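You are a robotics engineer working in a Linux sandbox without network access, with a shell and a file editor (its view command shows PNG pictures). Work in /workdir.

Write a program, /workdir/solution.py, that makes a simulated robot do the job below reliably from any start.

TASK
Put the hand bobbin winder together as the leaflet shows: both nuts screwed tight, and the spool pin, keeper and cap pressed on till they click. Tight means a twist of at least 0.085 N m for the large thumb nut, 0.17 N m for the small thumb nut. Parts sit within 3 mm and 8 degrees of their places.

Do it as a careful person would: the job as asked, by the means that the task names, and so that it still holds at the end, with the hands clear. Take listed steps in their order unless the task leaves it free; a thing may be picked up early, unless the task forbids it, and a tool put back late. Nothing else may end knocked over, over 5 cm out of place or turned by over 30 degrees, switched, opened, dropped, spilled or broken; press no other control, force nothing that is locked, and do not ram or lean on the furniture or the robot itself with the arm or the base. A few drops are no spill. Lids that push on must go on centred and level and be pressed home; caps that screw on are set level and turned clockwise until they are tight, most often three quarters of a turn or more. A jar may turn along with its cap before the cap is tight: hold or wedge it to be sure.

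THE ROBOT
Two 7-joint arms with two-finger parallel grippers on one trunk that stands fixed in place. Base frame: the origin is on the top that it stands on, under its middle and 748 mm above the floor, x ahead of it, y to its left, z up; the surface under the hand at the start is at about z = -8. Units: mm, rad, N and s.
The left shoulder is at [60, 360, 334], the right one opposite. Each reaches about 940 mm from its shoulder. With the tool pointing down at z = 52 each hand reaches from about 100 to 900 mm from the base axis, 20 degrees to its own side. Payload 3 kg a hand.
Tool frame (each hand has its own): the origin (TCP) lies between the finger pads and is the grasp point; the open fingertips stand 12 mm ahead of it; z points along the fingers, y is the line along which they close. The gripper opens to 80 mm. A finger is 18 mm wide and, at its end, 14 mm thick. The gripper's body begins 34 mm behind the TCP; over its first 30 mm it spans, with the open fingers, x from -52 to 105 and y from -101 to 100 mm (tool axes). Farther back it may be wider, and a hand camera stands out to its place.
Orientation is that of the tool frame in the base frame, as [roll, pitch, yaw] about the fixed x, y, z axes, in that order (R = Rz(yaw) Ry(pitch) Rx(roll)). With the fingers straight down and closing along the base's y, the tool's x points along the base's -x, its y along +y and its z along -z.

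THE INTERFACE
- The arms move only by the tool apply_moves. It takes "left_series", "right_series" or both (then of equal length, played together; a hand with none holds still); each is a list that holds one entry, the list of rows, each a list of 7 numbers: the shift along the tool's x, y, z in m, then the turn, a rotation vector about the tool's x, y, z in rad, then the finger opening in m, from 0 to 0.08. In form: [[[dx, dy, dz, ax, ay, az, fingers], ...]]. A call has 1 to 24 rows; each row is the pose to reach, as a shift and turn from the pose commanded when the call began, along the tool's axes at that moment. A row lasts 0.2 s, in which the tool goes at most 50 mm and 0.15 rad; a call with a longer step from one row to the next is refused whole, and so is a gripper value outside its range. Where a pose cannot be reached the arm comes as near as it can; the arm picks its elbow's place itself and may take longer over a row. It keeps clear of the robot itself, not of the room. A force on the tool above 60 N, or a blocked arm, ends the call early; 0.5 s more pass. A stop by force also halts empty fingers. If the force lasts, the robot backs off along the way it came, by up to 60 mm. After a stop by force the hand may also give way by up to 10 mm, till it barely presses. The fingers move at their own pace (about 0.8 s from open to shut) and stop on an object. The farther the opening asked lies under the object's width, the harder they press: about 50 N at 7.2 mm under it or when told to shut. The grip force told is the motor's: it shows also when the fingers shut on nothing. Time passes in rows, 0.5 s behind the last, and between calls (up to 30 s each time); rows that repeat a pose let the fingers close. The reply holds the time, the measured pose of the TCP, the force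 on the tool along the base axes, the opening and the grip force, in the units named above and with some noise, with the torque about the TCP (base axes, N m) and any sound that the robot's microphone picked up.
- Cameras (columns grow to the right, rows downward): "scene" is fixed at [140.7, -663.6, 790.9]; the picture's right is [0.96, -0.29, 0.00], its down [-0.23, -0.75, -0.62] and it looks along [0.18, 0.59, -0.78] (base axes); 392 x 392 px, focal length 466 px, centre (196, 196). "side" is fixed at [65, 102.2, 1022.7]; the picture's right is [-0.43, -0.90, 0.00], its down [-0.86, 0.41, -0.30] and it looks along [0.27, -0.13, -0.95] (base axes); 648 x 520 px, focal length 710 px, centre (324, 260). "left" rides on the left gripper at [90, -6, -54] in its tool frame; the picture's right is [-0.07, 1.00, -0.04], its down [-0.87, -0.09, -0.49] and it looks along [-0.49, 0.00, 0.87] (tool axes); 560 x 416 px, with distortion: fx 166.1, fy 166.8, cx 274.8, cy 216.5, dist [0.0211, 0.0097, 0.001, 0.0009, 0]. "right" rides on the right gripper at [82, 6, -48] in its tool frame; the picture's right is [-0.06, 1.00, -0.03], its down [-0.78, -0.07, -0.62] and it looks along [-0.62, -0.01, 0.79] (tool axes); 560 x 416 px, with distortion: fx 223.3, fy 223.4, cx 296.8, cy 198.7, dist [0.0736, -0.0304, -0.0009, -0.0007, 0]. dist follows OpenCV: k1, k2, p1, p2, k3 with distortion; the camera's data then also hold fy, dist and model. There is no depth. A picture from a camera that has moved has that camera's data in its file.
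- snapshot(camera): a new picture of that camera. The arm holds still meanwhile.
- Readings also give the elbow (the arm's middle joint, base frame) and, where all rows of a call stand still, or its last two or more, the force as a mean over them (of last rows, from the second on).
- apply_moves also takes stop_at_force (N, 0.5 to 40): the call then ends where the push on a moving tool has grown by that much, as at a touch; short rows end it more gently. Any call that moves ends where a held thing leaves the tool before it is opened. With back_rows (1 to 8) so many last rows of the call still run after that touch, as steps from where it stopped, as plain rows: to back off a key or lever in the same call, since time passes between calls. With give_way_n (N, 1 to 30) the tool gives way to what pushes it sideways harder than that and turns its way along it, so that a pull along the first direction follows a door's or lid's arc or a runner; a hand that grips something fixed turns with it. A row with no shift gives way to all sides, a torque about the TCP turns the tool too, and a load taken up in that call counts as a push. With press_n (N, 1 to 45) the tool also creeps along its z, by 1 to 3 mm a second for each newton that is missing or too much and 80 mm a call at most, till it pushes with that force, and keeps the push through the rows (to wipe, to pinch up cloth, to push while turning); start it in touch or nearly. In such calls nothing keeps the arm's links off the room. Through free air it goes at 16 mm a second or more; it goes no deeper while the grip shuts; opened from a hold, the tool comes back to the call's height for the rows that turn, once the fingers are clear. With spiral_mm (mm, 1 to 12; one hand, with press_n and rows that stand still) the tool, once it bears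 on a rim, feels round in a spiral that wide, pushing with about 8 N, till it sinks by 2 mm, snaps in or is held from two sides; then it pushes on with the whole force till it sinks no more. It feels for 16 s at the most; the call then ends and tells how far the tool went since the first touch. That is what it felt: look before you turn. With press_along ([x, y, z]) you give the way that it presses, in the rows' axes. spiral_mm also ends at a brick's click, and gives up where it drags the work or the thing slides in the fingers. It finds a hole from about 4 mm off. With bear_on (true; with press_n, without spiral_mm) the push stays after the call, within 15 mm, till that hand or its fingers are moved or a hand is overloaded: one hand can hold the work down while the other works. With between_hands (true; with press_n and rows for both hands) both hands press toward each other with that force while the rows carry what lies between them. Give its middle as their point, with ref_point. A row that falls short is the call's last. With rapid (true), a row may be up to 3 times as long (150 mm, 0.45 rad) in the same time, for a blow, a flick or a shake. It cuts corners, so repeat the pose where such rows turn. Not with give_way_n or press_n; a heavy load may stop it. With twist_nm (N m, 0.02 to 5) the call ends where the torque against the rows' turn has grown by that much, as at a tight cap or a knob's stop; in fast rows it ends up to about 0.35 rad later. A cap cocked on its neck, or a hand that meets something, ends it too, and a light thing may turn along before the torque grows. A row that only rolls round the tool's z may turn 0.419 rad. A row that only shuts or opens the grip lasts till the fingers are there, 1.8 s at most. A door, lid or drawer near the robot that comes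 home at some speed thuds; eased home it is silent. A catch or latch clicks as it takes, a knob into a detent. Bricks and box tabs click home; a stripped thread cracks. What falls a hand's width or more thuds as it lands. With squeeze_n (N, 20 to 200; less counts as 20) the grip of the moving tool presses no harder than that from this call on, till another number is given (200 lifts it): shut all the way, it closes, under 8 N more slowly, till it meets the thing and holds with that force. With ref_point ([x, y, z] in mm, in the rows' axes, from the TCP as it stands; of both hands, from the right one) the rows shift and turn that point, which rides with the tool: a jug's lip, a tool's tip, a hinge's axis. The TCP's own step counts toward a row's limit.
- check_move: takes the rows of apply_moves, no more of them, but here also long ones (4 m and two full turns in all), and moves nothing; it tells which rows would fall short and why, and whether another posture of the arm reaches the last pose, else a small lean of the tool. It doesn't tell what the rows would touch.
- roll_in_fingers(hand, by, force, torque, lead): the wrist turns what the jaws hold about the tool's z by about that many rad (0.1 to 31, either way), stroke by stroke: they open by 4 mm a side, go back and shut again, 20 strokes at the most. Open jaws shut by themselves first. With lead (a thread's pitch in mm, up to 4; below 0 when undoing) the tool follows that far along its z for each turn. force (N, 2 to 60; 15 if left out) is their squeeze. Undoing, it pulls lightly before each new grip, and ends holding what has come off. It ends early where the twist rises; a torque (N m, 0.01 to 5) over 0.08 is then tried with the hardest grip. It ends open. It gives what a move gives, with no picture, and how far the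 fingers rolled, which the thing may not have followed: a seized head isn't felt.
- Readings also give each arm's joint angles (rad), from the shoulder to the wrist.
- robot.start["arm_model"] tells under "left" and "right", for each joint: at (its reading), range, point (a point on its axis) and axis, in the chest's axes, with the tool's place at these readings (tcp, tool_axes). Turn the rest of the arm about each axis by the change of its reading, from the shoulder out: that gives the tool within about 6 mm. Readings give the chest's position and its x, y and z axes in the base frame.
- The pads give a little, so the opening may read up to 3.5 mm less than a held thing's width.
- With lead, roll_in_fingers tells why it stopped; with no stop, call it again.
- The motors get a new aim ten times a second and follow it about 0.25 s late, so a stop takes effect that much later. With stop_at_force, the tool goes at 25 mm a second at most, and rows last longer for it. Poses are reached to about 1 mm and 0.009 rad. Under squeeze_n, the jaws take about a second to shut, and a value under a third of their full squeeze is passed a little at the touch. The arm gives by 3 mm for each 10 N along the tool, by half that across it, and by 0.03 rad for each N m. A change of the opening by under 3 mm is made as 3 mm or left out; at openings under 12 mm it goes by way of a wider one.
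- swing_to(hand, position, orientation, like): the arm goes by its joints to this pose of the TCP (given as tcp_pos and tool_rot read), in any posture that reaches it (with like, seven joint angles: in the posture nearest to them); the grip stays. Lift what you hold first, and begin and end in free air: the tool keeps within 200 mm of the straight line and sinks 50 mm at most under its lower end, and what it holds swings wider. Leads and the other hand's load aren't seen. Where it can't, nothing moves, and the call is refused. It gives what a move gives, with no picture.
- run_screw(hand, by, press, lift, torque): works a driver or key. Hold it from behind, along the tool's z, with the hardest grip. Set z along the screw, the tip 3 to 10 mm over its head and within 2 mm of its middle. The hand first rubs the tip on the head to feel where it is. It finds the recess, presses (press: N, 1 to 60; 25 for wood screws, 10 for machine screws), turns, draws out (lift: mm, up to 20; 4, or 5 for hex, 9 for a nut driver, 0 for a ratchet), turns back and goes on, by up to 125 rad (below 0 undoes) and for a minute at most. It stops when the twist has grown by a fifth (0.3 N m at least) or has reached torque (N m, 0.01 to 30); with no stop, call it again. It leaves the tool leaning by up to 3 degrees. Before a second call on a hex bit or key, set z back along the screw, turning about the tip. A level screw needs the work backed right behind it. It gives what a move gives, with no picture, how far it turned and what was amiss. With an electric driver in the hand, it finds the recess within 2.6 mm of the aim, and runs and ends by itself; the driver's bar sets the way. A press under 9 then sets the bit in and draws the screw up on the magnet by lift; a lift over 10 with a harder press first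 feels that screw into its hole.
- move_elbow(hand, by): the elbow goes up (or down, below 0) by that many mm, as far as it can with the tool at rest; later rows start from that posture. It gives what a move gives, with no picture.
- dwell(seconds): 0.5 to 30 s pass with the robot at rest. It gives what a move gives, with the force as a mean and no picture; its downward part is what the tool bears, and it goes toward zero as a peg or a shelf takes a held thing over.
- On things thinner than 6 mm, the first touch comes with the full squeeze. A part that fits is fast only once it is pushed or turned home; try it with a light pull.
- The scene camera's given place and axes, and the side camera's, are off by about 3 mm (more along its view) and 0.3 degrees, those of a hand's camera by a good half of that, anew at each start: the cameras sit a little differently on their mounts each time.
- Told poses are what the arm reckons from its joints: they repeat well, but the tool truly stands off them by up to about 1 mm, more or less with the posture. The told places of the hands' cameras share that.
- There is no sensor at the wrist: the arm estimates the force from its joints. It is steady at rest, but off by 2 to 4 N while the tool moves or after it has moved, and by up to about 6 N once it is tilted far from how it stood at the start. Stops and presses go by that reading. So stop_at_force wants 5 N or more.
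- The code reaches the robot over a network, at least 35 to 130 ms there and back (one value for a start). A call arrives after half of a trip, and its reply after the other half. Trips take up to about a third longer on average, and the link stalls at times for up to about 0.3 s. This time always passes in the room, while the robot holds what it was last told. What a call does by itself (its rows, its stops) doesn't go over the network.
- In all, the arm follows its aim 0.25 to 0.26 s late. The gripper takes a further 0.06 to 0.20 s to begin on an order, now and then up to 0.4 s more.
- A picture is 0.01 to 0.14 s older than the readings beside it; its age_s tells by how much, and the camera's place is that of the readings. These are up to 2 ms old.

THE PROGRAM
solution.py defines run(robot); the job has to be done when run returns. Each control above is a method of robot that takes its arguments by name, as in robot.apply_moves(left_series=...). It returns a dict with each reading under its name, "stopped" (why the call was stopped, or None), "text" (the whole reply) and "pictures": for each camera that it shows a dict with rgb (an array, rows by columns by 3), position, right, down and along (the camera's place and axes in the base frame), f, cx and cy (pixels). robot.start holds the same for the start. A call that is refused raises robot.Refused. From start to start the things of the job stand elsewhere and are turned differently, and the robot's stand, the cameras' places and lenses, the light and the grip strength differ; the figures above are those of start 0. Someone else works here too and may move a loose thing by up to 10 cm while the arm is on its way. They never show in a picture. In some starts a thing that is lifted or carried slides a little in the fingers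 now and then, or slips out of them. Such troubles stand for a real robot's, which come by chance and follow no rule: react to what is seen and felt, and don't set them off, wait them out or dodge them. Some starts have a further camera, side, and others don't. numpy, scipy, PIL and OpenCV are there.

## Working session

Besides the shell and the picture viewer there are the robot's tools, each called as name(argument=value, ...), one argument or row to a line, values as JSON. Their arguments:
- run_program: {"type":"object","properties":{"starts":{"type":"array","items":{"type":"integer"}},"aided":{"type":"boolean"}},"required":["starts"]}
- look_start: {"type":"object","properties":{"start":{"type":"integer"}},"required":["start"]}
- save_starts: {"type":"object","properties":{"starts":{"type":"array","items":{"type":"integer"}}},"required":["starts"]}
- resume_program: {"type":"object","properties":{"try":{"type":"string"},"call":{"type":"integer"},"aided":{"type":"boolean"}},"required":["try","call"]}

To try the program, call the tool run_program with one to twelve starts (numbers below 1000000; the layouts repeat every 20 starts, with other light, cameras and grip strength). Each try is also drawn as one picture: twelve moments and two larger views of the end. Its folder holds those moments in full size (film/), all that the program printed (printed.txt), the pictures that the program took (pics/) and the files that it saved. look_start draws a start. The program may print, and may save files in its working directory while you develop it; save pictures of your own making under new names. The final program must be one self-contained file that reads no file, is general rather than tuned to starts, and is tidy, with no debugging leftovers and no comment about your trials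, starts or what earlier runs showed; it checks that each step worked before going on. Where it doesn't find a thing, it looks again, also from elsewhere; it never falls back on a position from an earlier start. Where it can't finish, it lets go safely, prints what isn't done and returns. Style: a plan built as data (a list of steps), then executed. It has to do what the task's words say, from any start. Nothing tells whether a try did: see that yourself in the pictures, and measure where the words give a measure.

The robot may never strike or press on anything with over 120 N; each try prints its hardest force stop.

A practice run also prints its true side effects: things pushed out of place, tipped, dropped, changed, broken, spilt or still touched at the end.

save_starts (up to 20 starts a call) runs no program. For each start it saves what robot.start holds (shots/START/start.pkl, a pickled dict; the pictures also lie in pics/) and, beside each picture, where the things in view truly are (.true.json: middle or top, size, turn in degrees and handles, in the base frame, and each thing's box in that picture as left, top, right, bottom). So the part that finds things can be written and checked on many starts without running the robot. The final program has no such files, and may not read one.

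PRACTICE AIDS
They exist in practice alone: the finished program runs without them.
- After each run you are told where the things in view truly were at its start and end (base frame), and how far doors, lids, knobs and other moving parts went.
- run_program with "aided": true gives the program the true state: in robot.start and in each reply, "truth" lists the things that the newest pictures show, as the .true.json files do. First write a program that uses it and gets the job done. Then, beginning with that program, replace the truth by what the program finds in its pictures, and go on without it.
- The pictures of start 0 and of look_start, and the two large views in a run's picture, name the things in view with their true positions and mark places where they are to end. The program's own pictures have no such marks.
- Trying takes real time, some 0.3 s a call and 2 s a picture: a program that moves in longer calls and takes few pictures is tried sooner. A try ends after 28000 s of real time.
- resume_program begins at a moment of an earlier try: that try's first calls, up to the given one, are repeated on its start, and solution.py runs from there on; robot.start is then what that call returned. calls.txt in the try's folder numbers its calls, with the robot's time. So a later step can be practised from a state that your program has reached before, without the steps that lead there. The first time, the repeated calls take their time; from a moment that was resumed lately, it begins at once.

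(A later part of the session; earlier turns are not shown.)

```bash
cd /workdir && cat src/g_job.py
```

```text
# --------------------------------------------------------------------------- doing the job

class Job:
    TIME_LIMIT = 3000.0
    PRESSES = (10, 16, 22, 28, 34, 40, 45, 45, 45)

    def __init__(self, robot, plan):
        self.hands = [Hand(robot, "left"), Hand(robot, "right")]
        self.plan, self.done = plan, []
        self.scene = None

    def other(self, hand):
        return self.hands[hand is self.hands[0]]

    # ---- getting about

    def travel(self, hand, pos, attitude):
        """Goes to a pose by the lowest way that is clear."""
        if np.linalg.norm(hand.aim - hand.pos) > 2:
            hand.resync()
        obstacles, boxes = self.scene.obstacles(), hand.boxes()
        start, goal = (hand.aim, hand.attitude), (np.array(pos, float), np.array(attitude, float))

        def gap(poses):
            return min(clearance(obstacles, p, tool_axes(turned), boxes) for p, turned in poses)

        way = [start, goal]
        if np.linalg.norm((goal[0] - start[0])[:2]) > 90 or gap(hand.line(*way, 10)) < np.clip(gap(way) - 1, 4, 14):
            ways = [[(np.array([*p[:2], max(p[2], self.scene.level + HOVER + extra)]), turned) for p, turned in way]
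                    for extra in (0, 30, 60, 100, 140, 190)]
            way = max(ways, key=lambda ends: min(gap(hand.line(*ends, 10)), 28 if hand.held else 14))
        for p, turned in (*way, goal):
            if np.linalg.norm(p - hand.aim) + 100 * np.linalg.norm(turned - hand.attitude) > 0.5:
                reply = hand.move(p, turned, rest=1)
                if reply["stopped"]:
                    raise Trouble(f"the {hand.side} arm was stopped on its way")
                if clearance(obstacles, hand.pos, hand.rot, boxes) > 30:
                    hand.straighten_elbow()
        if np.linalg.norm(hand.pos - goal[0]) > 10:
            raise Trouble(f"the {hand.side} arm fell short of its goal")

    @staticmethod
    def rest_pose(hand):
        return np.array([360.0, hand.arm.sign * 620, 290]), np.array([hand.arm.sign * 0.3, 0, 0])

    def park(self, hand):
        pos, attitude = self.rest_pose(hand)
        if np.linalg.norm(hand.pos - pos) > 30:
            self.travel(hand, pos, attitude)

    def inspect(self, hand, pos, attitude, aside=True):
        """Views of what lies under a pose, from beside it and from there; from higher up if need be."""
        obstacles, boxes, rot = self.scene.obstacles(), hand.boxes(), tool_axes(attitude)
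        views, margin = [], 20 if hand.held else 9
        for offsets in [[(60, 0), (35, 45), (35, -45), (0, 50), (0, -50), (-40, 0)]] * aside + [[(0, 0)]]:
            places = (pos + turn([0, 0, attitude[0]]) @ (*offset, rise)
                      for rise in range(0, 200, 15) for offset in offsets)
            place = next((p for p in places
                          if clearance(obstacles, p, rot, boxes) > margin and hand.arm.reaches(p, attitude)), None)
            if place is None:
                raise Trouble("there is no room to look from")
            self.travel(hand, place, attitude)
            views.append(hand.look())
        return views

    # ---- finding things

    def overlook(self, hand, x, y):
        """A view straight down, from a height that is clear of everything on the board."""
        pos, attitude = (x, hand.arm.sign * y, 195), (0, -0.45, 0)
        if self.scene:
            self.travel(hand, pos, attitude)
        else:
            hand.move(pos, attitude, rest=1)
        return hand.look()

    def sweep(self, hand, shift=0.0):
        views = [self.overlook(hand, x, y + shift)
                 for x, y in ((470, 80), (340, 80), (340, 260), (470, 260), (470, 440), (340, 440))]
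        hand.move(*self.rest_pose(hand))
        return views

    def search_base(self, hand):
        for x, y in ((390, 0), (450, 80), (340, -80)):
            base = find_base([self.overlook(hand, x, y + aside) for aside in (70, -50)])
            if base:
                return base
        raise Trouble("the winder's base was not found")

    def calibrate(self, hand, base):
        """Learns how the hand's camera sits and how it sees colour, from views all round the base."""
        views = []
        for twist, height, tilt in ((1.1, 115, 0), (-0.1, 170, 0), (-1.2, 115, 0), (-2.3, 130, 0),
                                    (-0.6, 135, 0.4), (-0.6, 135, -0.45)):
            yaw = hand.arm.bearing(base.pos) + hand.arm.sign * twist
            hand.move(base.pos + turn([0, 0, yaw]) @ (30 * (tilt >= 0), 0, height), (yaw, tilt, 0), rest=2)
            views.append(hand.look())
        base, share = fit(base, views, (5, 5, 5), (0, 0, 0.05), 2, (8, 5, 3, 2, 1.5), mount=hand.mount_error)
        if share < 0.55:
            hand.mount_error[:] = 0
            return None
        plate = base.world(lattice(np.arange(-100, 101, 20), (-55, -10, 15, 55), [PLATE_TOP]))
        colours = [view.sample(view.project(plate)[None])[0][view.sees(plate)] for view in views]
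        hand.gain *= PLATE_COLOUR / np.median(np.vstack(colours), 0)
        return base

    def look_around(self):
        for hand in self.hands:
            hand.move([min(hand.aim[0], 450), hand.aim[1], max(hand.aim[2], 310)])
            hand.move(*self.rest_pose(hand))
            hand.straighten_elbow()
        bases, views = [], []
        for hand in self.hands:
            base = self.calibrate(hand, self.search_base(hand)) or self.calibrate(hand, self.search_base(hand))
            if base is None:
                raise Trouble("the winder's base could not be measured")
            bases.append(base)
            views += self.sweep(hand)
        self.scene = Scene(replace(base, pos=np.mean([b.pos for b in bases], 0),
                                   scale=np.mean([b.scale for b in bases])), views)
        self.scene.take_stock(views, self.wanted() + ["holder"] * 2)
        self.scene.note_fixtures()

    def wanted(self):
        return [step.part for step in self.plan if step not in self.scene.mounted]

    def look_around_again(self, shift):
        views = []
        for hand in self.hands:
            self.park(self.other(hand))
            hand.grip(WIDE_OPEN)
            views += self.sweep(hand, shift)
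        self.scene.take_stock(views, self.wanted())

    def approach(self, step):
        """Brings a hand over the step's part and measures it from there. Returns it and the grip."""
        scene, hands = self.scene, self.hands
        shifts = [0, 50, -60]
        part = None
        for _ in range(8):
            part = part or next((body for body in scene.loose if body.name == step.part), None)
            stance = part and pick_stance(scene, hands, part, step)
            if not stance:
                if not shifts:
                    break
                scene.loose, part = [body for body in scene.loose if body is not part], None
                self.look_around_again(shifts.pop())
                continue
            hand, expected = stance.hand, part
            self.park(self.other(hand))
            hand.opening = WIDE_OPEN
            low = np.array([*stance.pos[:2], max(part.top[2] + 28, scene.level + 60)])
            for _ in range(2):
                views = self.inspect(hand, np.array([*low[:2], scene.level + HOVER]), stance.attitude, aside=False)
                views += self.inspect(hand, low, stance.attitude)
                part = scene.follow(expected, views, 120)
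                if part:
                    break
            if part and np.linalg.norm(part.middle - expected.middle) < 15:
                scene.follow_neighbours(part, views)
                stance = pick_stance(scene, hands, part, step, only=hand)
                if stance:
                    return part, stance
        raise Trouble("no hand can get at it" if part else "it was not found")

    # ---- taking a part

    def sight_load(self, hand, view):
        """Looks how far the upright part has slid down in the fingers."""
        load = hand.held.moved(view.tcp, view.tool)
        fits = [fit(replace(load, pos=load.pos - slide * UP), [view], (0.3, 0.3, 1.5), reaches=(3, 2, 1.5))
                for slide in np.arange(0, min(HEIGHT[load.name], 28), 2.0)]
        body, share = max(fits, key=lambda result: result[1])
        if share < fits[0][1] + 0.12:
            body, share = fits[0]
        if share > 0.4 and abs(body.pos[2] - load.pos[2]) > 1.5:
            hand.held = replace(hand.held, pos=hand.held.pos + (body.pos[2] - load.pos[2]) * view.tool[2])

    def close_on(self, hand, part, step, width):
        """Shuts the fingers on a part, which they centre, and notes how it sits in them."""
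        hand.grip(0, squeeze_n=step.squeeze)
        if not max(width - 5.5, 1.5) < hand.width < width + 2.5:
            hand.grip(width + PLAY)
            hand.move(hand.aim - 40 * hand.rot[:, 2], step=10)
            raise Trouble("the fingers did not close on it")
        held, hand.held_width = part.seen_from(hand.pos, hand.rot), hand.width
        hand.held = replace(held, pos=held.pos * (1, 0, 1), rot=turn([0, np.pi + upright_tilt(held), 0]),
                            rows=stack(PROFILES[part.name]))

    def fetch(self, step):
        """Takes the step's part so that it can be held upright. Returns the hand that has it."""
        part, stance = self.approach(step)
        hand = stance.hand
        hand.grip(stance.opening)
        self.travel(hand, [*stance.pos[:2], hand.aim[2]], stance.attitude)
        if hand.move(stance.pos + 6 * UP, step=5, stop_at_force=12)["stopped"]:
            hand.move(hand.aim + 50 * UP, step=10)
            raise Trouble("the hand met something on its way down")
        hand.settle(stance.pos, tolerance=0.45)
        self.close_on(hand, part, step, stance.opening - PLAY)
        self.scene.loose.remove(part)
        hand.move(hand.aim + 25 * UP, step=6)
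        return self.hand_over(hand, step) if part.lying else hand

    def hand_over(self, giver, step):
        """Passes a part that is held from the side to the other hand, which takes it by its top."""
        taker = self.other(giver)
        pair = handover_stances(self.scene, giver, taker, giver.held, giver.width + PLAY, step)
        if pair is None:
            raise Trouble("it can't be passed from hand to hand")
        give, take = pair
        rot = tool_axes(take.attitude)
        self.travel(giver, give.pos, give.attitude)
        taker.opening = WIDE_OPEN
        self.travel(taker, take.pos + rot @ (0, 0, -90), take.attitude)
        views = []
        for offset in ((0, 40, -55), (0, -40, -55), (0, 0, -40)):
            taker.move(take.pos + rot @ offset, rest=2)
            views.append(taker.look())
        part, share = fit(giver.load, views, (4, 4, 4), (0.1, 0.1, 0.1), reaches=(12, 8, 5, 3, 2, 1.5))
        if share < 0.4:
            raise Trouble("it could not be made out in the other hand")
        taker.grip(take.opening)
        pos = part.at(step.grip) + 9 * part.axis - rot @ PAD
        taker.move(pos - 6 * rot[:, 2], step=6)
        taker.settle(pos, tolerance=0.45)
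        self.close_on(taker, part, step, grip_width(step, self.scene.scale))
        giver.let_go(giver.width + 20)
        giver.move(giver.aim - 90 * giver.rot[:, 2], step=20)
        self.park(giver)
        return taker

    def set_down(self, hand):
        """Puts the held part on the nearest free spot of the board."""
        scene, held = self.scene, hand.held
        obstacles, boxes = scene.obstacles(), hand.boxes()
        tilt = upright_tilt(held) if abs(upright_tilt(held)) < 0.8 else 0.0
        spots = scene.board.world(lattice(*[np.arange(50 - half, half - 50, 20) for half in scene.board_half], [0]))
        rated = []
        for spot in spots:
            attitude = (hand.arm.easy_yaw(spot), tilt, 0.0)
            rot = tool_axes(attitude)
            pos = spot - rot @ held.middle * (1, 1, 0) - UP * (corners(boxes) @ rot.T)[:, 2].min()
            rated.append((np.linalg.norm(pos - hand.pos) / 30 - clearance(obstacles, pos, rot, boxes), pos, attitude))
        _, pos, attitude = next(option for option in sorted(rated, key=lambda option: option[0])
                                if hand.arm.reaches(*option[1:]))
        self.travel(hand, pos + 25 * UP, attitude)
        hand.move(pos - 12 * UP, step=2, stop_at_force=8)
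        scene.loose.append(hand.load)
        hand.let_go(hand.width + PLAY + 3)

    # ---- putting it on

    def locate_base(self, hand, views):
        """Measures the base anew. Tells whether it stood about where it was expected."""
        scene, before = self.scene, self.scene.base
        for shift, swivel, reaches in ((2, 0.02, (4, 2.5, 1.5)), (8, 0.1, (24, 16, 9, 5, 2.5, 1.5))):
            base, share = fit(before, views, (shift, shift, 1), (0, 0, swivel), 0.2, reaches, scene.assembly())
            if share > 0.6:
                break
        else:
            base = self.search_base(hand)
        scene.base = base
        return share > 0.6 and np.linalg.norm(base.pos - before.pos) < 8

    def aim_at_post(self, hand, step):
        """Carries the part over its post and measures where the post is. Returns its foot."""
        scene = self.scene
        for _ in range(3):
            stance = seat_stance(scene, hand, step, upright_tilt(hand.held))
            if stance is None:
                raise Trouble("there is no room for the hand at its seat")
            over = scene.base.world([*POSTS[step.post][0], step.entry + 26])
            views = self.inspect(hand, over - tool_axes(stance.attitude) @ hand.held.pos, stance.attitude)
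            if self.locate_base(hand, views):
                break
        else:
            raise Trouble("the winder's base could not be measured")
        self.sight_load(hand, views[-1])
        foot = scene.base.world([*POSTS[step.post][0], 0])
        shaft = next((s for s in scene.mounted if s.post == step.post and s.part in SHAFTS), None)
        if shaft:
            body, share = fit(scene.seat(shaft), views, (1, 1, 1), (0.03, 0.03, 0), reaches=(7, 4, 2.5, 1.5),
                              others=scene.assembly(shaft))
            if share > 0.4:
                foot[:2] = body.top[:2]
        return foot

    def lower(self, hand, step):
        """Lets the part down on its post as far as it goes with a light push."""
        def height():
            return (hand.load.pos[2] - foot[2]) / self.scene.scale

        for _ in range(3):
            foot = self.aim_at_post(hand, step)
            hand.settle(foot + UP * (step.entry * self.scene.scale + 3), hand.held.pos)
            over = hand.aim + 15 * UP
            hand.move(hand.aim - UP * (height() - step.rest + 5), step=1.5, stop_at_force=8)
            if height() > step.rest + 2.5:
                self.sight_load(hand, hand.look())
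            if height() > max(step.rest + 2.5, step.entry - 2.5):
                hand.feel_for_hole()
            elif height() > step.rest + 2.5:
                hand.press([12, 12])
            if height() < step.rest + 3 or step.clicks and height() < step.entry - 3:
                return
            hand.move([*hand.aim[:2], over[2]], step=5)
        raise Trouble("it does not go down on its post")

    def press_home(self, hand, step):
        """Presses harder and harder till it clicks: through the grip, and else on its top."""
        if hand.held and not hand.clicked:
            hand.press(self.PRESSES)
        if not hand.clicked:
            self.withdraw(hand, step)
            top = self.sight_seated(hand, step, step.entry - step.seat).top
            hand.grip(0)
            self.travel(hand, top + 25 * UP, (hand.attitude[0], 0, 0))
            hand.settle(top + 16 * UP)
            hand.move(top, step=1.5, stop_at_force=8)
            hand.press(self.PRESSES)
        if not hand.clicked:
            raise Trouble("it did not click")

    def screw_tight(self, hand, step):
        """Runs the nut down its thread, two turns at a time, till it bears well over its twist."""
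        scene = self.scene
        opening = grip_width(step, scene.scale) + PLAY
        hand.let_go(opening)
        for call in range(8):
            above = max((step.rest - step.seat) * scene.scale - 2 * call * step.lead, step.lead)
            pos = scene.seat(step).pos + UP * (above + 18)
            attitude = (hand.arm.easy_yaw(pos), 0, 0)
            hand.move(pos + 6 * UP, attitude)
            hand.settle(pos, tolerance=0.45)
            rose = hand.roll(4 * np.pi, 1.35 * step.twist, step.lead)
            scene.base = replace(scene.base, pos=scene.base.pos + (hand.pos - pos) * (1, 1, 0))
            if rose:
                pos = scene.seat(step).pos + UP * (step.lead + 18)
                hand.move(pos + 6 * UP, attitude)
                hand.settle(pos, tolerance=0.45)
                if hand.twist(1.3 * step.twist, opening):
                    return
        raise Trouble("it did not get tight")

    def withdraw(self, hand, step):
        if hand.held:
            hand.let_go(grip_width(step, self.scene.scale) + PLAY)
        top = max(step.entry, step.seat + HEIGHT[step.part]) * self.scene.scale
        hand.move([*hand.aim[:2], max(self.scene.level + top + 30, hand.aim[2])], step=10)

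    def sight_seated(self, hand, step, tolerance=3.0):
        """The part as it is seen on its post, at most so far over its seat."""
        scene = self.scene
        hand.grip(WIDE_OPEN)
        pos = np.array([*scene.seat(step).pos[:2], max(hand.aim[2], scene.level + 120)])
        for _ in range(2):
            views = self.inspect(hand, pos, hand.attitude)
            if self.locate_base(hand, views):
                break
        seat = scene.seat(step)
        body, share = max((fit(replace(seat, pos=seat.pos + rise * UP), views, (0.7, 0.7, 2), reaches=(5, 3, 1.5),
                               others=scene.assembly(step)) for rise in np.arange(0, tolerance, 3)),
                          key=lambda result: result[1])
        if share < 0.4 or abs(body.pos - seat.pos).max() > tolerance:
            raise Trouble("it is not seen at its place")
        return body

    # ---- the whole step

    def free_hands(self):
        """Sets down what the hands hold and lifts them clear."""
        for hand in self.hands:
            with suppress(Trouble):
                hand.move([*hand.aim[:2], max(hand.aim[2] + 60 * bool(hand.held), self.scene.level + HOVER)], step=10)
        for hand in sorted(self.hands, key=lambda hand: bool(hand.held)):
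            with suppress(Trouble):
                if hand.held:
                    self.set_down(hand)
                self.park(hand)

    def bring(self, step):
        """Gets the part on its post, in several tries if need be. Returns the hand that did it."""
        for _ in range(5):
            try:
                if max(hand.time for hand in self.hands) > self.TIME_LIMIT:
                    break
                hand = self.fetch(step)
                hand.clicked = False
                self.lower(hand, step)
                return hand
            except Trouble as trouble:
                print(f"{step.part}: {trouble}")
                self.free_hands()
        raise Trouble("it could not be brought to its post")

    def carry_out(self, step):
        hand = self.bring(step)
        self.scene.mounted.append(step)
        if step.clicks:
            self.press_home(hand, step)
        if step.twist:
            self.screw_tight(hand, step)
        self.withdraw(hand, step)
        self.sight_seated(hand, step)
        self.done.append(step)
```

```bash
cd /workdir && cat src/b_vision.py src/c_search.py
```

```text
# --------------------------------------------------------------------------- pictures

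def hand_boxes(opening):
    """Boxes (low corner, high corner) round the palm and the fingers, in the tool frame."""
    boxes = [([-33, -102, -110], [33, 102, -34])]
    for half, inner, outer, back, front in ((9, 0, 15, -6, 12), (10.5, 3, 22, -20, -6), (11.5, 8, 29, -34, -20)):
        for side in (1, -1):
            low, high = sorted((side * (opening / 2 + inner), side * (opening / 2 + outer)))
            boxes.append(([-half, low, back], [half, high, front]))
    return np.array(boxes, float)


class View:
    """A hand camera's picture, with the camera's and the hand's pose."""

    def __init__(self, picture, tcp, tool, opening, mount_error, gain=1.0, load=None):
        self.rgb = picture["rgb"]
        self.image = (self.rgb * gain).astype(np.float32)
        self.focal = np.array([picture["f"], picture.get("fy", picture["f"])])
        self.centre = np.array([picture["cx"], picture["cy"]])
        self.dist = np.array(picture.get("dist", np.zeros(5)), float)
        self.tcp, self.tool, self.opening, self.load = tcp, tool, opening, load
        u, _, vt = np.linalg.svd(np.array([picture[k] for k in ("right", "down", "along")]).T)
        self.told = np.array(picture["position"], float), u @ vt
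        self.correct(mount_error)

    def correct(self, mount_error):
        """The error is a shift in the tool frame and a turn in hundredths of a radian."""
        self.pos = self.told[0] + self.tool @ mount_error[:3]
        self.axes = self.told[1] @ turn(mount_error[3:] / 100)

    def project(self, points):
        d = (points - self.pos) @ self.axes
        depth = np.maximum(d[..., 2], 1e-3)
        x, y = d[..., 0] / depth, d[..., 1] / depth
        k1, k2, p1, p2, k3 = self.dist
        r2 = np.minimum(x * x + y * y, 3.5)
        k = 1 + r2 * (k1 + r2 * (k2 + r2 * k3))
        bent = [x * k + 2 * p1 * x * y + p2 * (r2 + 2 * x * x),
                y * k + 2 * p2 * x * y + p1 * (r2 + 2 * y * y)]
        return np.clip(np.stack(bent, -1) * self.focal + self.centre, -1e4, 1e4)

    def sample(self, pixels, image=None, how=cv2.INTER_LINEAR):
        pixels = pixels.astype(np.float32)
        return cv2.remap(self.image if image is None else image, pixels[..., 0], pixels[..., 1],
                         how, borderMode=cv2.BORDER_REPLICATE)

    def sees(self, points):
        """Which points lie in the picture and are not hidden by the hand."""
        pixels = self.project(points)
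        size = np.array(self.rgb.shape[1::-1])
        seen = ((pixels > 3) & (pixels < size - 4)).all(-1)
        seen &= unit(points - self.pos) @ self.axes[:, 2] > 0.48
        eye = (self.pos - self.tcp) @ self.tool
        rays = (points - self.pos) @ self.tool + 1e-9
        for low, high in hand_boxes(self.opening):
            a, b = (low - 1.3 - eye) / rays, (high + 1.3 - eye) / rays
            enter, leave = np.minimum(a, b).max(-1), np.maximum(a, b).min(-1)
            seen &= ~((enter < leave) & (enter < 1) & (leave > 0))
        return seen


def hidden(eye, points, rows):
    """Which points the cylinders hide from the eye; all in the cylinders' frame."""
    ray = eye - points + 1e-9
    covered = np.zeros(len(points), bool)
    a = (ray[:, :2] ** 2).sum(1)
    for x, y, r, low, high in rows[rows[:, 4] > rows[:, 3]]:
        off = points[:, :2] - (x, y)
        b = (off * ray[:, :2]).sum(1)
        root = np.sqrt(np.maximum(b * b - a * ((off ** 2).sum(1) - (r - 0.15) ** 2), 0))
        u, w = (low + 0.05 - points[:, 2]) / ray[:, 2], (high - 0.05 - points[:, 2]) / ray[:, 2]
        enter = np.maximum((-b - root) / a, np.minimum(u, w))
        leave = np.minimum((-b + root) / a, np.maximum(u, w))
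        covered |= (enter < leave) & (leave > 0) & (enter < 1)
    return covered


def plate_rim(step=4.0):
    """Points and tangents round the top of the base plate."""
    half = np.array(PLATE_HALF)
    points, tangents = [], []
    for quarter in range(4):
        out = np.round([np.cos(quarter * np.pi / 2), np.sin(quarter * np.pi / 2)])
        along = np.array([-out[1], out[0]])
        reach = abs(along @ half) - PLATE_CORNER
        for t in np.arange(-reach, reach, step):
            points.append([*(out * half + t * along), PLATE_TOP])
            tangents.append([*along, 0])
        for angle in (quarter + np.linspace(0.1, 0.9, 5)) * np.pi / 2:
            out = np.array([np.cos(angle), np.sin(angle)])
            points.append([*(np.sign(out) * (half - PLATE_CORNER) + PLATE_CORNER * out), PLATE_TOP])
            tangents.append([-out[1], out[0], 0])
    return np.array(points), np.array(tangents)


PLATE_RIM = plate_rim()


def outline(body, view, others=()):
    """Points and tangents, in the body's frame, of those of its edges that the view shows."""
    eye = body.local(view.pos)
    points, tangents = ([PLATE_RIM[0]], [PLATE_RIM[1]]) if body.name == "base" else ([], [])
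    for x, y, r, low, high in body.rows:
        distance = np.linalg.norm(eye - (x, y, high))
        step = 2.5 * distance / view.focal[0]
        angle = np.linspace(0, 2 * np.pi, int(np.clip(2 * np.pi * r / step, 8, 90)), endpoint=False)
        for z in {low, high}:
            points.append(np.c_[x + r * np.cos(angle), y + r * np.sin(angle), np.full_like(angle, z)])
            tangents.append(np.c_[-np.sin(angle), np.cos(angle), np.zeros_like(angle)])
        aside = np.hypot(eye[0] - x, eye[1] - y)
        count = int((high - low) / step * aside / distance)
        if aside > r and count:
            z = low + (np.arange(count) + 0.5) / count * (high - low)
            for side in (1, -1):
                a = np.arctan2(eye[1] - y, eye[0] - x) + side * np.arccos(r / aside)
                points.append(np.c_[np.tile([x + r * np.cos(a), y + r * np.sin(a)], (count, 1)), z])
                tangents.append(np.tile(UP, (count, 1)))
    points, tangents = np.vstack(points), np.vstack(tangents)
    placed = body.world(points)
    seen = view.sees(placed) & ~hidden(eye, points, body.rows)
    for other in [*others, view.load] if view.load and view.load.name != body.name else others:
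        seen &= ~hidden(other.local(view.pos), other.local(placed), other.rows)
    return points[seen], tangents[seen]


def edge_normals(body, view, points, tangents):
    pixels = view.project(body.world(points))
    along = unit(view.project(body.world(points + 0.2 * tangents)) - pixels)
    return pixels, np.c_[-along[:, 1], along[:, 0]]


def find_edges(view, pixels, normals, reach):
    """For each pixel, how far along its normal the picture has an edge, and how clear it is."""
    steps = np.arange(-reach - 1.5, reach + 1.51, 0.5)
    line = pixels[:, None] + steps[None, :, None] * normals[:, None]
    along = (normals[:, ::-1] * (1, -1))[:, None]
    colour = sum(view.sample(line + k * along, how=cv2.INTER_CUBIC) for k in (-1, 0, 1)) / 3
    slope = np.linalg.norm(colour[:, 2:] - colour[:, :-2], axis=-1)
    slope /= colour.mean((1, 2))[:, None] + 40
    before, here, after, steps = slope[:, :-2], slope[:, 1:-1], slope[:, 2:], steps[2:-2]
    merit = ((here >= before) & (here > after)) * np.sqrt(here) * np.exp(-0.72 * (steps / reach) ** 2)
    best = np.arange(len(pixels)), merit.argmax(1)
    bend = np.minimum(before[best] - 2 * here[best] + after[best], -1e-9)
    offset = steps[best[1]] + np.clip(0.25 * (before[best] - after[best]) / bend, -0.25, 0.25)
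    return offset, np.clip((here[best] - 0.025) / 0.09, 0, 1) * (merit[best] > 0)


def shifted(body, change):
    """The body after a shift, a turn about its middle (rad / 100) and a growth (percent)."""
    middle = np.array([0, 0, (body.rows[:, 3].min() + body.rows[:, 4].max()) / 2])
    rot = turn(change[3:6] / 100) @ body.rot
    pos = body.world(middle) + change[:3] - body.scale * rot @ middle
    return replace(body, pos=pos, rot=rot, scale=body.scale * (1 + change[6] / 100))


def fit(body, views, shift, lean=(0, 0, 0), growth=0, reaches=(4, 2.5, 1.5), others=(), mount=None):
    """Moves the body till its outline lies on the pictures' edges.

    shift (mm), lean (rad) and growth (percent) tell how far it may be off. A camera's mount
    error, if given, is refined in place. Returns the body and the share of its outline found.
    """
    spread = np.r_[shift, 100 * np.array(lean), growth, [3, 3, 3, 0.4, 0.4, 0.4]]
    spread[7:] *= mount is not None
    free = spread > 0
    change = np.r_[np.zeros(7), np.zeros(6) if mount is None else mount]

    def adopt(values):
        change[free] = values
        if mount is not None:
            mount[:] = change[7:]
            for view in views:
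                view.correct(mount)
        return shifted(body, change)

    def misfit(values):
        moved = adopt(values)
        gaps = np.concatenate([((view.project(moved.world(points)) - found) * normals).sum(1) * clear
                               for view, points, found, normals, clear in matches])
        softened = np.sign(gaps) * softness * np.sqrt(np.log1p((gaps / softness) ** 2))
        return np.r_[softened, 0.7 * values / spread[free]]

    moved = adopt(change[free])
    for reach in reaches:
        matches, softness = [], reach / 4
        for view in views:
            points, tangents = outline(moved, view, others)
            if len(points):
                pixels, normals = edge_normals(moved, view, points, tangents)
                offset, clear = find_edges(view, pixels, normals, reach)
                matches.append((view, points, pixels + offset[:, None] * normals, normals, clear))
        if not matches:
            return moved, 0.0
        moved = adopt(least_squares(misfit, change[free], method="lm", diff_step=None,
                                    max_nfev=6 * (free.sum() + 1)).x)
    found = [clear * (abs(((view.project(moved.world(points)) - found) * normals).sum(1)) < 0.8)
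             for view, points, found, normals, clear in matches]
    return moved, float(np.concatenate(found).mean())


# --------------------------------------------------------------------------- searching

def likeness(tints, mean, spread):
    return np.exp(-0.5 * (((tints - mean) / spread) ** 2).sum(-1)).astype(np.float32)


def tint(rgb):
    red, green, blue = np.moveaxis(np.log(rgb + 8), -1, 0)
    return np.stack([red - green, blue - green, (red + green + blue) / 3], -1)


class Chart:
    """Several views merged into a map of the work top, as seen from straight above."""
    PITCH = 2.0

    def __init__(self, views, low=(130, -620), high=(700, 620)):
        self.views = views
        self.grid = np.stack(np.meshgrid(*map(np.arange, low, high, [self.PITCH] * 2), indexing="ij"), -1)
        coarse = np.pad(self.grid[2::4, 2::4], ((0, 0), (0, 0), (0, 1)), constant_values=15)
        seen = sum(view.sees(coarse) for view in views).astype(np.uint8)
        seen = cv2.erode(cv2.dilate(seen, None, iterations=2), None, iterations=4)
        self.covered = cv2.resize(seen, self.grid.shape[1::-1]) >= 2

    def tints(self, height):
        """The map on which things at that height are sharp. Steep views count the most."""
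        points = np.dstack([self.grid, np.broadcast_to(height, self.grid.shape[:2])])
        coarse = points[2::4, 2::4]
        total, weights = 0.0, 1e-9
        for view in self.views:
            weight = cv2.erode(view.sees(coarse) * unit(view.pos - coarse)[..., 2] ** 8, None)
            weight = cv2.resize(weight, points.shape[1::-1])[..., None]
            total, weights = total + weight * tint(view.sample(view.project(points))), weights + weight
        return total / weights

    def matches(self, values, shape, headings=(0.0,), count=1, allowed=True):
        """Where a flat shape stands out best on a map: a list of (contrast, place, heading).

        shape(u, v) tells which points lie inside, with u along its heading.
        """
        x, y = np.mgrid[-120:121, -120:121] * self.PITCH
        contrasts = []
        for heading in headings:
            cos, sin = np.cos(heading), np.sin(heading)
            inside = shape(x * cos + y * sin, y * cos - x * sin).astype(np.float32)
            around = cv2.dilate(inside, cv2.getStructuringElement(cv2.MORPH_ELLIPSE, (9, 9))) - inside
            cut = np.argwhere(around + around[::-1, ::-1]).min()
            kernel = (inside / inside.sum() - around / around.sum())[cut:-cut, cut:-cut]
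            contrasts.append(cv2.filter2D(values.astype(np.float32), -1, kernel))
        best, which = np.max(contrasts, 0), np.argmax(contrasts, 0)
        peaks = np.argwhere((best >= cv2.dilate(best, np.ones((13, 13)))) & allowed)
        peaks = peaks[np.argsort(-best[tuple(peaks.T)])[:count]]
        return [(best[i, j], self.grid[i, j], headings[which[i, j]]) for i, j in peaks]


def find_base(views):
    """The base, as the bright plate whose rim and posts fit best; None if it isn't in view."""
    chart = Chart(views, (130, -400), (620, 400))
    brightness = chart.tints(PLATE_TOP)[..., 2]
    brightness[brightness < 1] = np.median(brightness[brightness >= 1])
    rows = np.vstack([stack(profile, *place) for place, profile in POSTS.values()])
    spots = chart.matches(brightness, lambda u, v: (abs(u) < PLATE_HALF[0]) & (abs(v) < PLATE_HALF[1]),
                          np.arange(0, np.pi, 0.07), count=2)
    fits = [fit(Body("base", [*place, 0], turn([0, 0, heading + flip]), 0.97, rows), views,
                (8, 8, 12), (0, 0, 0.1), 4, (10, 6, 4, 2.5, 1.5))
            for _, place, heading in spots for flip in (0, np.pi)]
    base, share = max(fits, key=lambda result: result[1])
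    return base if share > 0.5 else None
```

```bash
cd /workdir && cat src/d_scene.py tools/dev.py; cat tools/data.py tools/ed.py
```

```text
# --------------------------------------------------------------------------- the work place

def skin(body, spacing=5.0):
    """Points on the tops and sides of a body's cylinders."""
    points = []
    for x, y, r, low, high in body.rows[body.rows[:, 4] > body.rows[:, 3]]:
        rings = [(r, z) for z in np.arange(high, low, -2 * spacing)]
        for radius, z in rings + [(inner, high) for inner in np.arange(r - 2 * spacing, 0, -2 * spacing)]:
            angle = np.linspace(0, 2 * np.pi, int(2 * np.pi * radius / spacing) + 4, endpoint=False)
            points.append(np.c_[x + radius * np.cos(angle), y + radius * np.sin(angle), np.full_like(angle, z)])
    return body.world(np.vstack(points))


def lattice(*axes):
    return np.stack(np.meshgrid(*axes, indexing="ij"), -1).reshape(-1, len(axes))


def crank(angles):
    """Rows for the wheel's handle at these angles."""
    return np.array([(CRANK_ARM * np.cos(a), CRANK_ARM * np.sin(a), CRANK_RADIUS, 12, CRANK_TOP) for a in angles])


class Scene:
    """What is known of the board, the leaflet, the base and the things round it."""
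    ROBOT = Body("robot", np.zeros(3), np.eye(3), 1.0,
                 np.array([(60, 360, 95, 0, 330), (60, -360, 95, 0, 330), (0, 0, 90, 0, 330)], float))

    def __init__(self, base, views):
        self.base, self.level, self.scale = base, base.pos[2], base.scale
        self.loose, self.fixtures, self.mounted = [], [], []
        chart = Chart(views)
        green = likeness(chart.tints(self.level), *BOARD_TINT) > 0.3
        green = cv2.morphologyEx(green.astype(np.uint8), cv2.MORPH_OPEN, np.ones((5, 5)))
        rims = cv2.findContours(green, cv2.RETR_EXTERNAL, cv2.CHAIN_APPROX_NONE)[0]
        if not rims:
            raise Trouble("the board was not found")
        rim = max(rims, key=cv2.contourArea)[:, 0]
        middle, size, degrees = cv2.minAreaRect(chart.grid[rim[:, 1], rim[:, 0]].astype(np.float32))
        self.board = Body("board", [*middle, self.level], turn([0, 0, np.radians(degrees)]), 1.0, ())
        self.board_half = np.array(size) / 2 + 4.5
        self.leaflet = self.find_leaflet(chart)

    def find_leaflet(self, chart):
        """A frame at the middle of the leaflet's lower edge, with y away from the robot."""
        table = self.level - BOARD_THICKNESS
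        paper = cv2.morphologyEx(likeness(chart.tints(table + 5), *PAPER_TINT), cv2.MORPH_CLOSE, np.ones((5, 5)))
        beyond = ~self.on_board(chart.grid) & self.on_board(chart.grid - (220, 0))
        strips = chart.matches(paper, lambda u, v: (abs(u) < LEAFLET_HALF) & (abs(v) < 12),
                               np.arange(-0.3, 0.31, 0.02) - np.pi / 2, 3, beyond)
        _, place, heading = min((strip for strip in strips if strip[0] >= 0.75 * strips[0][0]),
                                key=lambda strip: np.linalg.norm(strip[1] - self.board.pos[:2]))
        rot = turn([0, 0, heading])
        return Body("leaflet", [*place, table] - 12 * rot[:, 1], rot, 1.0, ())

    def on_board(self, places):
        return (abs(self.board.flat(places)) < self.board_half).all(-1)

    def ground(self, places):
        """The height of the table, the board or the base plate at these places."""
        on_plate = (abs(self.base.flat(places)) < PLATE_HALF).all(-1)
        return self.level + self.scale * np.where(on_plate, PLATE_TOP, -BOARD_THICKNESS * ~self.on_board(places))

    def posts(self, without=None):
        return [replace(self.base, name=name, pos=self.base.world([*place, 0]), rows=stack(profile))
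                for name, (place, profile) in POSTS.items() if name != without]

    def seat(self, step):
        """The step's part as it sits when it is home."""
        return Body(step.part, self.base.world([*POSTS[step.post][0], step.seat]), np.eye(3), self.scale)

    def assembly(self, without=None):
        return [self.seat(step) for step in self.mounted if step is not without]

    def vacant(self, places, others):
        """Which places are not taken by the robot, the leaflet, the posts or the other things."""
        behind = self.leaflet.flat(places)
        free = (abs(behind[..., 0]) > LEAFLET_HALF + 0.25 * behind[..., 1]) | (behind[..., 1] < 0)
        for x, y, r, _, _ in self.ROBOT.rows:
            free &= (abs(places - (x, y)) > r + 15).any(-1)
        for other in others + self.posts() + self.assembly():
            for _, _, r, low, high in other.rows[~other.rows[:, :2].any(1)]:
                for z in np.arange(low, high, 8) if other.lying else [low]:
                    free &= np.linalg.norm(places - other.at(z)[:2], axis=-1) > r + 6
        return free

    def guesses(self, name, chart, allowed, lying):
        """Poses at which the map shows the thing's colour and shape, each with its contrast."""
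        (radius, face), *look = LOOKS[name]
        scale, ground, half = self.scale, self.ground(chart.grid), HEIGHT[name] / 2
        if not lying:
            for stand in (0, PEG_HEIGHT) if name == "tension disc" else (0,):
                values = likeness(chart.tints(ground + (stand + face) * scale), *look)
                for contrast, place, _ in chart.matches(values, lambda u, v: np.hypot(u, v) < radius * scale,
                                                        count=3, allowed=allowed):
                    for level in set(self.ground(place + lattice((-3, 3), (-3, 3)))):
                        yield contrast, Body(name, [*place, level + stand * scale], np.eye(3), scale)
            return

        def side(u, v):
            return np.any([(abs(v) < r * scale) & (abs(u / scale + half - (low + high) / 2) < (high - low) / 2)
                           for r, low, high in PROFILES[name]], 0)

        dip = DIP[name]
        rise = scale * max(r * np.cos(dip) + (high - half) * np.sin(dip) for r, _, high in PROFILES[name])
        values = likeness(chart.tints(ground + rise), *look)
        for contrast, place, heading in chart.matches(values, side, np.arange(0, 2 * np.pi, 0.13), 3, allowed):
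            for flip in (0, np.pi):
                rot = turn([0, 0, heading + flip]) @ turn([0, np.pi / 2 + dip, 0])
                middle = np.array([*place, self.ground(place) + rise])
                yield contrast, Body(name, middle - half * scale * rot[:, 2], rot, scale)

    def measure(self, body, views, others):
        """Fits a loose thing to the nearest views that show it."""
        views = sorted((view for view in views if view.sees(np.array([body.middle, body.top])).any()),
                       key=lambda view: np.linalg.norm(view.pos - body.middle))[:4]
        others = others + self.assembly()
        if body.lying:
            return fit(body, views, (3, 3, 5), (0.1, 0.1, 0.1), reaches=(7, 5, 3, 2, 1.5), others=others)
        reaches = (9, 6, 4, 2.5, 1.5) if RADIUS[body.name] > 19 else (4, 2.5, 1.5)
        return fit(body, views, (3, 3, 4 if body.name in SHAFTS else 0.6), reaches=reaches, others=others)

    def find(self, name, chart, others):
        """The thing of that name which the chart shows apart from the others, or None."""
        allowed = self.vacant(chart.grid, others) & chart.covered
        best, merit = None, 0.14
        for lying in (False, True) if name in DIP else (False,):
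            for contrast, guess in self.guesses(name, chart, allowed, lying):
                contrast *= 1.0 if lying == (name == "spool pin") else 0.75
                if contrast > merit:
                    body, share = self.measure(guess, chart.views, others)
                    if share > 0.45 and contrast * share > merit and self.vacant(body.middle[:2], others):
                        best, merit = body, contrast * share
        if best and name == "crank wheel":
            handles = crank(np.arange(0, 2 * np.pi, 0.07))
            cells = np.round((best.world(handles[:, [0, 1, 4]])[:, :2] - chart.grid[0, 0]) / chart.PITCH)
            cells = np.clip(cells.astype(int), 0, np.array(allowed.shape) - 1)
            red = cv2.blur(chart.tints(best.at(CRANK_TOP - 20)[2]) @ (1, 0, 1), (4, 4))
            best.rows = np.vstack([best.rows, handles[red[tuple(cells.T)].argmin()]])
        return best

    def take_stock(self, views, names):
        """Finds these things in views of the whole work top; those still at their places are kept."""
        chart, names = Chart(views), sorted(names, key=list(LOOKS).index)
        self.loose = [body for body in self.loose if self.measure(body, views, [])[1] > 0.5]
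        for body in self.loose:
            names.remove(body.name)
        for name in names:
            body = self.find(name, chart, self.loose)
            if body:
                self.loose.append(body)

    def note_fixtures(self):
        """The empty holders and the pegs under the discs belong to the board."""
        self.fixtures = [Body("holder", [*body.pos[:2], self.level], np.eye(3), self.scale) for body in self.loose
                         if body.name == "holder" or body.name == "tension disc" and body.pos[2] > self.level + 5]
        self.loose = [body for body in self.loose if body.name != "holder"]

    def follow(self, body, views, reach):
        """Finds a known thing again near its last place. Returns it, or None if it is gone."""
        others = [other for other in self.loose if other is not body]
        found, share = self.measure(body, views, others)
        if share < 0.55 or body.name == "crank wheel":
            reach += max(RADIUS[body.name], HEIGHT[body.name] / 2)
            found = self.find(body.name, Chart(views, body.middle[:2] - reach, body.middle[:2] + reach), others)
        self.loose = others + [found] * bool(found)
        return found

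    def follow_neighbours(self, part, views):
        """Updates the things round a part; one that the views don't show stays where it was."""
        for body in list(self.loose):
            near = body is not part and np.linalg.norm(body.middle - part.middle) < 170
            if near and sum(view.sees(body.middle) for view in views) > 1:
                if self.measure(body, views, [part])[1] < 0.3 and not self.follow(body, views, 110):
                    self.loose.append(body)

    def obstacles(self, without=None, post=None):
        """Points on all that a hand could hit, but for one loose thing or what is on one post."""
        bodies = [body for body in self.loose if body is not without]
        bodies += self.fixtures + self.posts(without=post)
        for step in self.mounted:
            if step.post != post:
                bodies.append(self.seat(step))
                if step.part == "crank wheel":
                    bodies.append(replace(bodies[-1], rows=crank(np.arange(0, 2 * np.pi, 0.26))))
        plate = lattice(*[np.linspace(-half, half, int(half / 5)) for half in PLATE_HALF], [PLATE_TOP])
        sheet = lattice(np.linspace(-LEAFLET_HALF, LEAFLET_HALF, 29), np.arange(0, 200, 14.0),
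                        np.linspace(0, LEAFLET_HEIGHT, 21))
        sheet = sheet[(sheet[:, 1] == 0) | (abs(sheet[:, 0]) == LEAFLET_HALF)]
        sheet[:, 1] += sheet[:, 2] * np.tan(LEAFLET_LEAN)
        return np.vstack([*map(skin, bodies), skin(self.ROBOT, 15), self.base.world(plate),
                          self.leaflet.world(sheet[sheet[:, 1] < 200])])




# ======================= development harness =======================
import pickle, time as _t, traceback
np.set_printoptions(precision=2, suppress=True, linewidth=200)
LOG=[]; _F=open('dev.txt','w'); _S=dict(t=0,n=0,truth=[])
def dl(*a):
    print('%4.0f #%d'%(_S['t'],_S['n']),*a,file=_F,flush=True)
def _extra(r):
    return ' | '.join(re.sub(r' in row.*force on the tool changed.*',' by force',l)[:230] for l in r['text'].split('\n') if not re.match(r'(left_|right_|chest|time|stops so far|head pan|left joints|right joints)',l))
class Spy:
    def __init__(s,robot): s._r=robot; s.start=robot.start; s.Refused=robot.Refused
    def __getattr__(s,name):
        f=getattr(s._r,name)
        def g(**k):
            r=f(**k); _S['n']+=1; _S['t']=r.get('time',_S['t'])
            if r.get('truth'): _S['truth']=r['truth']
            if name!='snapshot':
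                side=k.get('hand') or ('left' if 'left_series' in k else 'right'); e=_extra(r)
                o={a:b for a,b in k.items() if a in('press_n','spiral_mm','squeeze_n','twist_nm')}
                if e or o or name!='apply_moves': dl('   ',name,side,o or '',r[side+'_tcp_pos'],'F',r[side+'_ft_force'],'M',r[side+'_moment'][2],'w',r[side+'_grip_width'],e)
            return r
        return g
def wrapm(cls,name,after=None,before=None):
    f=getattr(cls,name)
    def g(*a,**k):
        if before: before(*a,**k)
        r=f(*a,**k)
        if after: after(r,*a,**k)
        return r
    setattr(cls,name,g)
def _tr(name,p):
    T=[t for t in _S['truth'] if t['name']==name]
    if not T: return ''
    t=min(T,key=lambda t:np.linalg.norm(t['centre']-p)); return 'TRUE-est %s tilt %s'%((t['centre']-p).round(1),t['tilt'])
_fit=fit
def fit(body,views,*a,**k):
    import sys
    r=_fit(body,views,*a,**k); who=sys._getframe(1).f_code.co_name
    if who not in('measure','<listcomp>','find_base','sight_load'):
        LOG.append((who+' '+body.name,r[0],views))
        d=r[0].pos-body.pos; w=Rotation.from_matrix(r[0].rot@body.rot.T).as_rotvec()*100
        if body.name!='base': d=r[0].middle-body.middle
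        if who=='sight_load': d=d@views[0].tool; w=w@views[0].tool
        dl('  fit',len(LOG)-1,who,body.name,'d',d,'w',w,'q %.2f'%r[1],'s %.4f'%r[0].scale if body.name=='base' else _tr(body.name,r[0].middle))
    return r
def _follow(r,sc,body,views,*a,**k):
    LOG.append(('follow '+body.name,r or body,views)); dl('  follow',len(LOG)-1,body.name,body.middle,'GONE' if r is None else '%s ax %s q %.2f %s'%(r.middle-body.middle,r.axis,sc.measure(r,views,[])[1],_tr(body.name,r.middle)))
wrapm(Scene,'follow',_follow)
wrapm(Scene,'take_stock',lambda r,sc,views,names:(LOG.append(('stock',sc.base,views)),dl('stock',len(LOG)-1,len(sc.loose),'of',len(names),[(b.name[-8:],*b.middle.round().astype(int).tolist(),*'L'*bool(b.lying)) for b in sc.loose])))
wrapm(Job,'carry_out',before=lambda j,st:dl('STEP',st.part))
wrapm(Job,'approach',lambda r,*a:dl('  stance',r[1].hand.side,r[1].pos,r[1].attitude,'cost %.1f'%r[1].cost))
wrapm(Job,'close_on',lambda r,j,h,*a:dl('  held',h.held.pos,'tilt %.3f'%upright_tilt(h.held)))
wrapm(Job,'lower',lambda r,j,h,st:dl('  lowered',j.scene.base.local(h.load.pos),'rest',st.rest,h.attitude))
wrapm(Job,'press_home',lambda r,j,h,st,*a:h.held and dl('  pressed',j.scene.base.local(h.load.pos),'seat',st.seat))
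def _inhand(r,h):
    T=[t for t in _S['truth'] if h.held is not None and t['name']==h.held.name]
    if T:
        t=min(T,key=lambda t:np.linalg.norm(t['centre']-h.load.middle)); d=(t['centre']-h.load.middle-3.7*UP*(t['name']=='crank wheel'))@h.rot
        if np.linalg.norm(d)>1.8 or abs(t['tilt']-np.degrees(np.arccos(h.load.axis[2])))>2.5: dl('  INHAND true-kin (tool)',d.round(1),'tilt',t['tilt'],'kin %.0f'%np.degrees(np.arccos(h.load.axis[2])))
wrapm(Hand,'look',_inhand)
def _sl(j,h,v): _S['hp']=h.held.pos.copy(); LOG.append(('load '+h.held.name,h.load,[v]))
wrapm(Job,'sight_load',lambda r,j,h,v:dl('  sight_load',len(LOG)-1,h.held.pos-_S['hp']),_sl)
_print=print
def print(*a,**k):
    _print(*a,**k)
    if not k: dl('PRINT',*a)
wrapm(Hand,'play',lambda r,h,*a,**k: np.linalg.norm(h.aim-h.pos)>5 and dl('    off aim',h.side,h.pos-h.aim,h.pos,h.attitude,h.joints))
wrapm(Job,'carry_out',lambda r,j,st:_S.setdefault('ok',[]).append(st.part))
_run=run
def run(robot):
    t0=_t.time()
    try: _run(Spy(robot))
    except Exception as e:
        dl(traceback.format_exc()); print('EXC',repr(e)[:200])
    finally:
        print('confirmed',len(_S.get('ok',[])),'real %.0f cpu %.0f'%(_t.time()-t0,_t.process_time()))
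        pickle.dump([(n,b.__dict__,[{**v.__dict__,'image':None,'load':v.load and v.load.__dict__,'gain':v.image.mean((0,1))/np.maximum(v.rgb.mean((0,1)),1e-6)} for v in V]) for n,b,V in LOG],open('log.pkl','wb'))
import sys,glob,pickle,os,time
sys.path[:0]=['/tmp','/workdir/tools']
os.system('cat /workdir/src/[a-y]_*.py > /tmp/lib_%d.py && mv /tmp/lib_%d.py /tmp/lib.py'%(os.getpid(),os.getpid()))
sys.dont_write_bytecode=True
from lib import *
import lib,tr
np.set_printoptions(precision=2,suppress=True,linewidth=170)
def mkview(d):
    pic=dict(rgb=d['rgb'],f=d['focal'][0],fy=d['focal'][1],cx=d['centre'][0],cy=d['centre'][1],dist=d['dist'],position=d['told'][0],right=d['told'][1][:,0],down=d['told'][1][:,1],along=d['told'][1][:,2])
    v=View(pic,d['tcp'],d['tool'],d['opening'],np.zeros(6),d.get('gain',1.0)); v.pos,v.axes=d['pos'],d['axes']; v.load=d.get('load') and mkbody(d['load']); return v
def mkbody(b): return Body(b['name'],b['pos'],b['rot'],b['scale'],b['rows'])
def load(r): return [(n,mkbody(b),[mkview(v) for v in V]) for n,b,V in pickle.load(open(r+'/log.pkl','rb'))]
SURVEYS=sorted(glob.glob('/workdir/runs/009_*')+glob.glob('/workdir/runs/010_*'))
def survey(r):
    L=load(r); return L[0][2]+L[2][2],L[1][2]+L[3][2],L[1][1],pickle.load(open(r+'/truth.pkl','rb'))
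def sheet(ims,n,f='/workdir/v/a.png'):
    ims=list(ims)
    while len(ims)%n: ims.append(ims[0]*0)
    cv2.imwrite(f,np.vstack([np.hstack(ims[i:i+n]) for i in range(0,len(ims),n)])[:,:,::-1])
def crop(v,p,half,size=80):
    q=v.project(np.array(p,float)); k=size/(2*half*v.focal[0]/np.linalg.norm(p-v.pos))
    M=np.array([[k,0,size/2-k*q[0]],[0,k,size/2-k*q[1]]]); return cv2.warpAffine(v.rgb,M,(size,size),flags=cv2.INTER_CUBIC)[::-1,::-1].copy()
def overlay(v,P,pad=15,size=300):
    q=v.project(P); lo=q.min(0)-pad; hi=q.max(0)+pad; k=size/(hi-lo).max(); m=(lo+hi)/2
    M=np.array([[k,0,size/2-k*m[0]],[0,k,size/2-k*m[1]]])
    im=cv2.warpAffine(v.rgb,M,(size,size),flags=cv2.INTER_CUBIC); im=(255*(im/255.)**0.75).astype(np.uint8)
    for p in q*k+M[:,2]: im[min(size-1,int(round(p[1]))),min(size-1,int(round(p[0])))]=(0,255,0)
    return im[::-1,::-1].copy()
def show(b,v,size=300,others=()):
    P=outline(b,v,others)[0]
    return overlay(v,b.world(P),size=size) if len(P)>1 else np.zeros((size,size,3),np.uint8)
def white(C,base):
    P=base.world([(x,y,21) for x in range(-100,101,20) for y in (-55,-10,15,55)])
    return np.median(np.vstack([v.sample(v.project(P)[None])[0][v.sees(P)] for v in C]),0)
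def balanced(r):
    V,C,base,T=survey(r)
    for k in (0,6):
        w=white(C[k:k+6],base)
        for v in V[k:k+6]+C[k:k+6]: v.image=(v.image/w*[170,165,140]).astype(np.float32)
    return V,C,base,T
import re
def sub(f,a,b,n=1):
    f=f if '/' in f else __import__('glob').glob('/workdir/src/%s_*.py'%f)[0]
    s=open(f).read(); assert s.count(a)>=1,(f,a); open(f,'w').write(s.replace(a,b,n))
def func(f,name,new):
    "replace a def (function or method) by new text"
    f=__import__('glob').glob('/workdir/src/%s_*.py'%f)[0]; s=open(f).read()
    m=re.search(r'^( *)def %s\(.*\n(?:(?:\1 +.*)?\n)*?(?=\n*(?:^ {0,%s}\S|\Z))'%(name,'4' if re.search(r'^    def %s\('%name,s,re.M) else '0'),s,re.M); assert m,name
    open(f,'w').write(s[:m.start()]+new.lstrip('\n')+s[m.end():])
```

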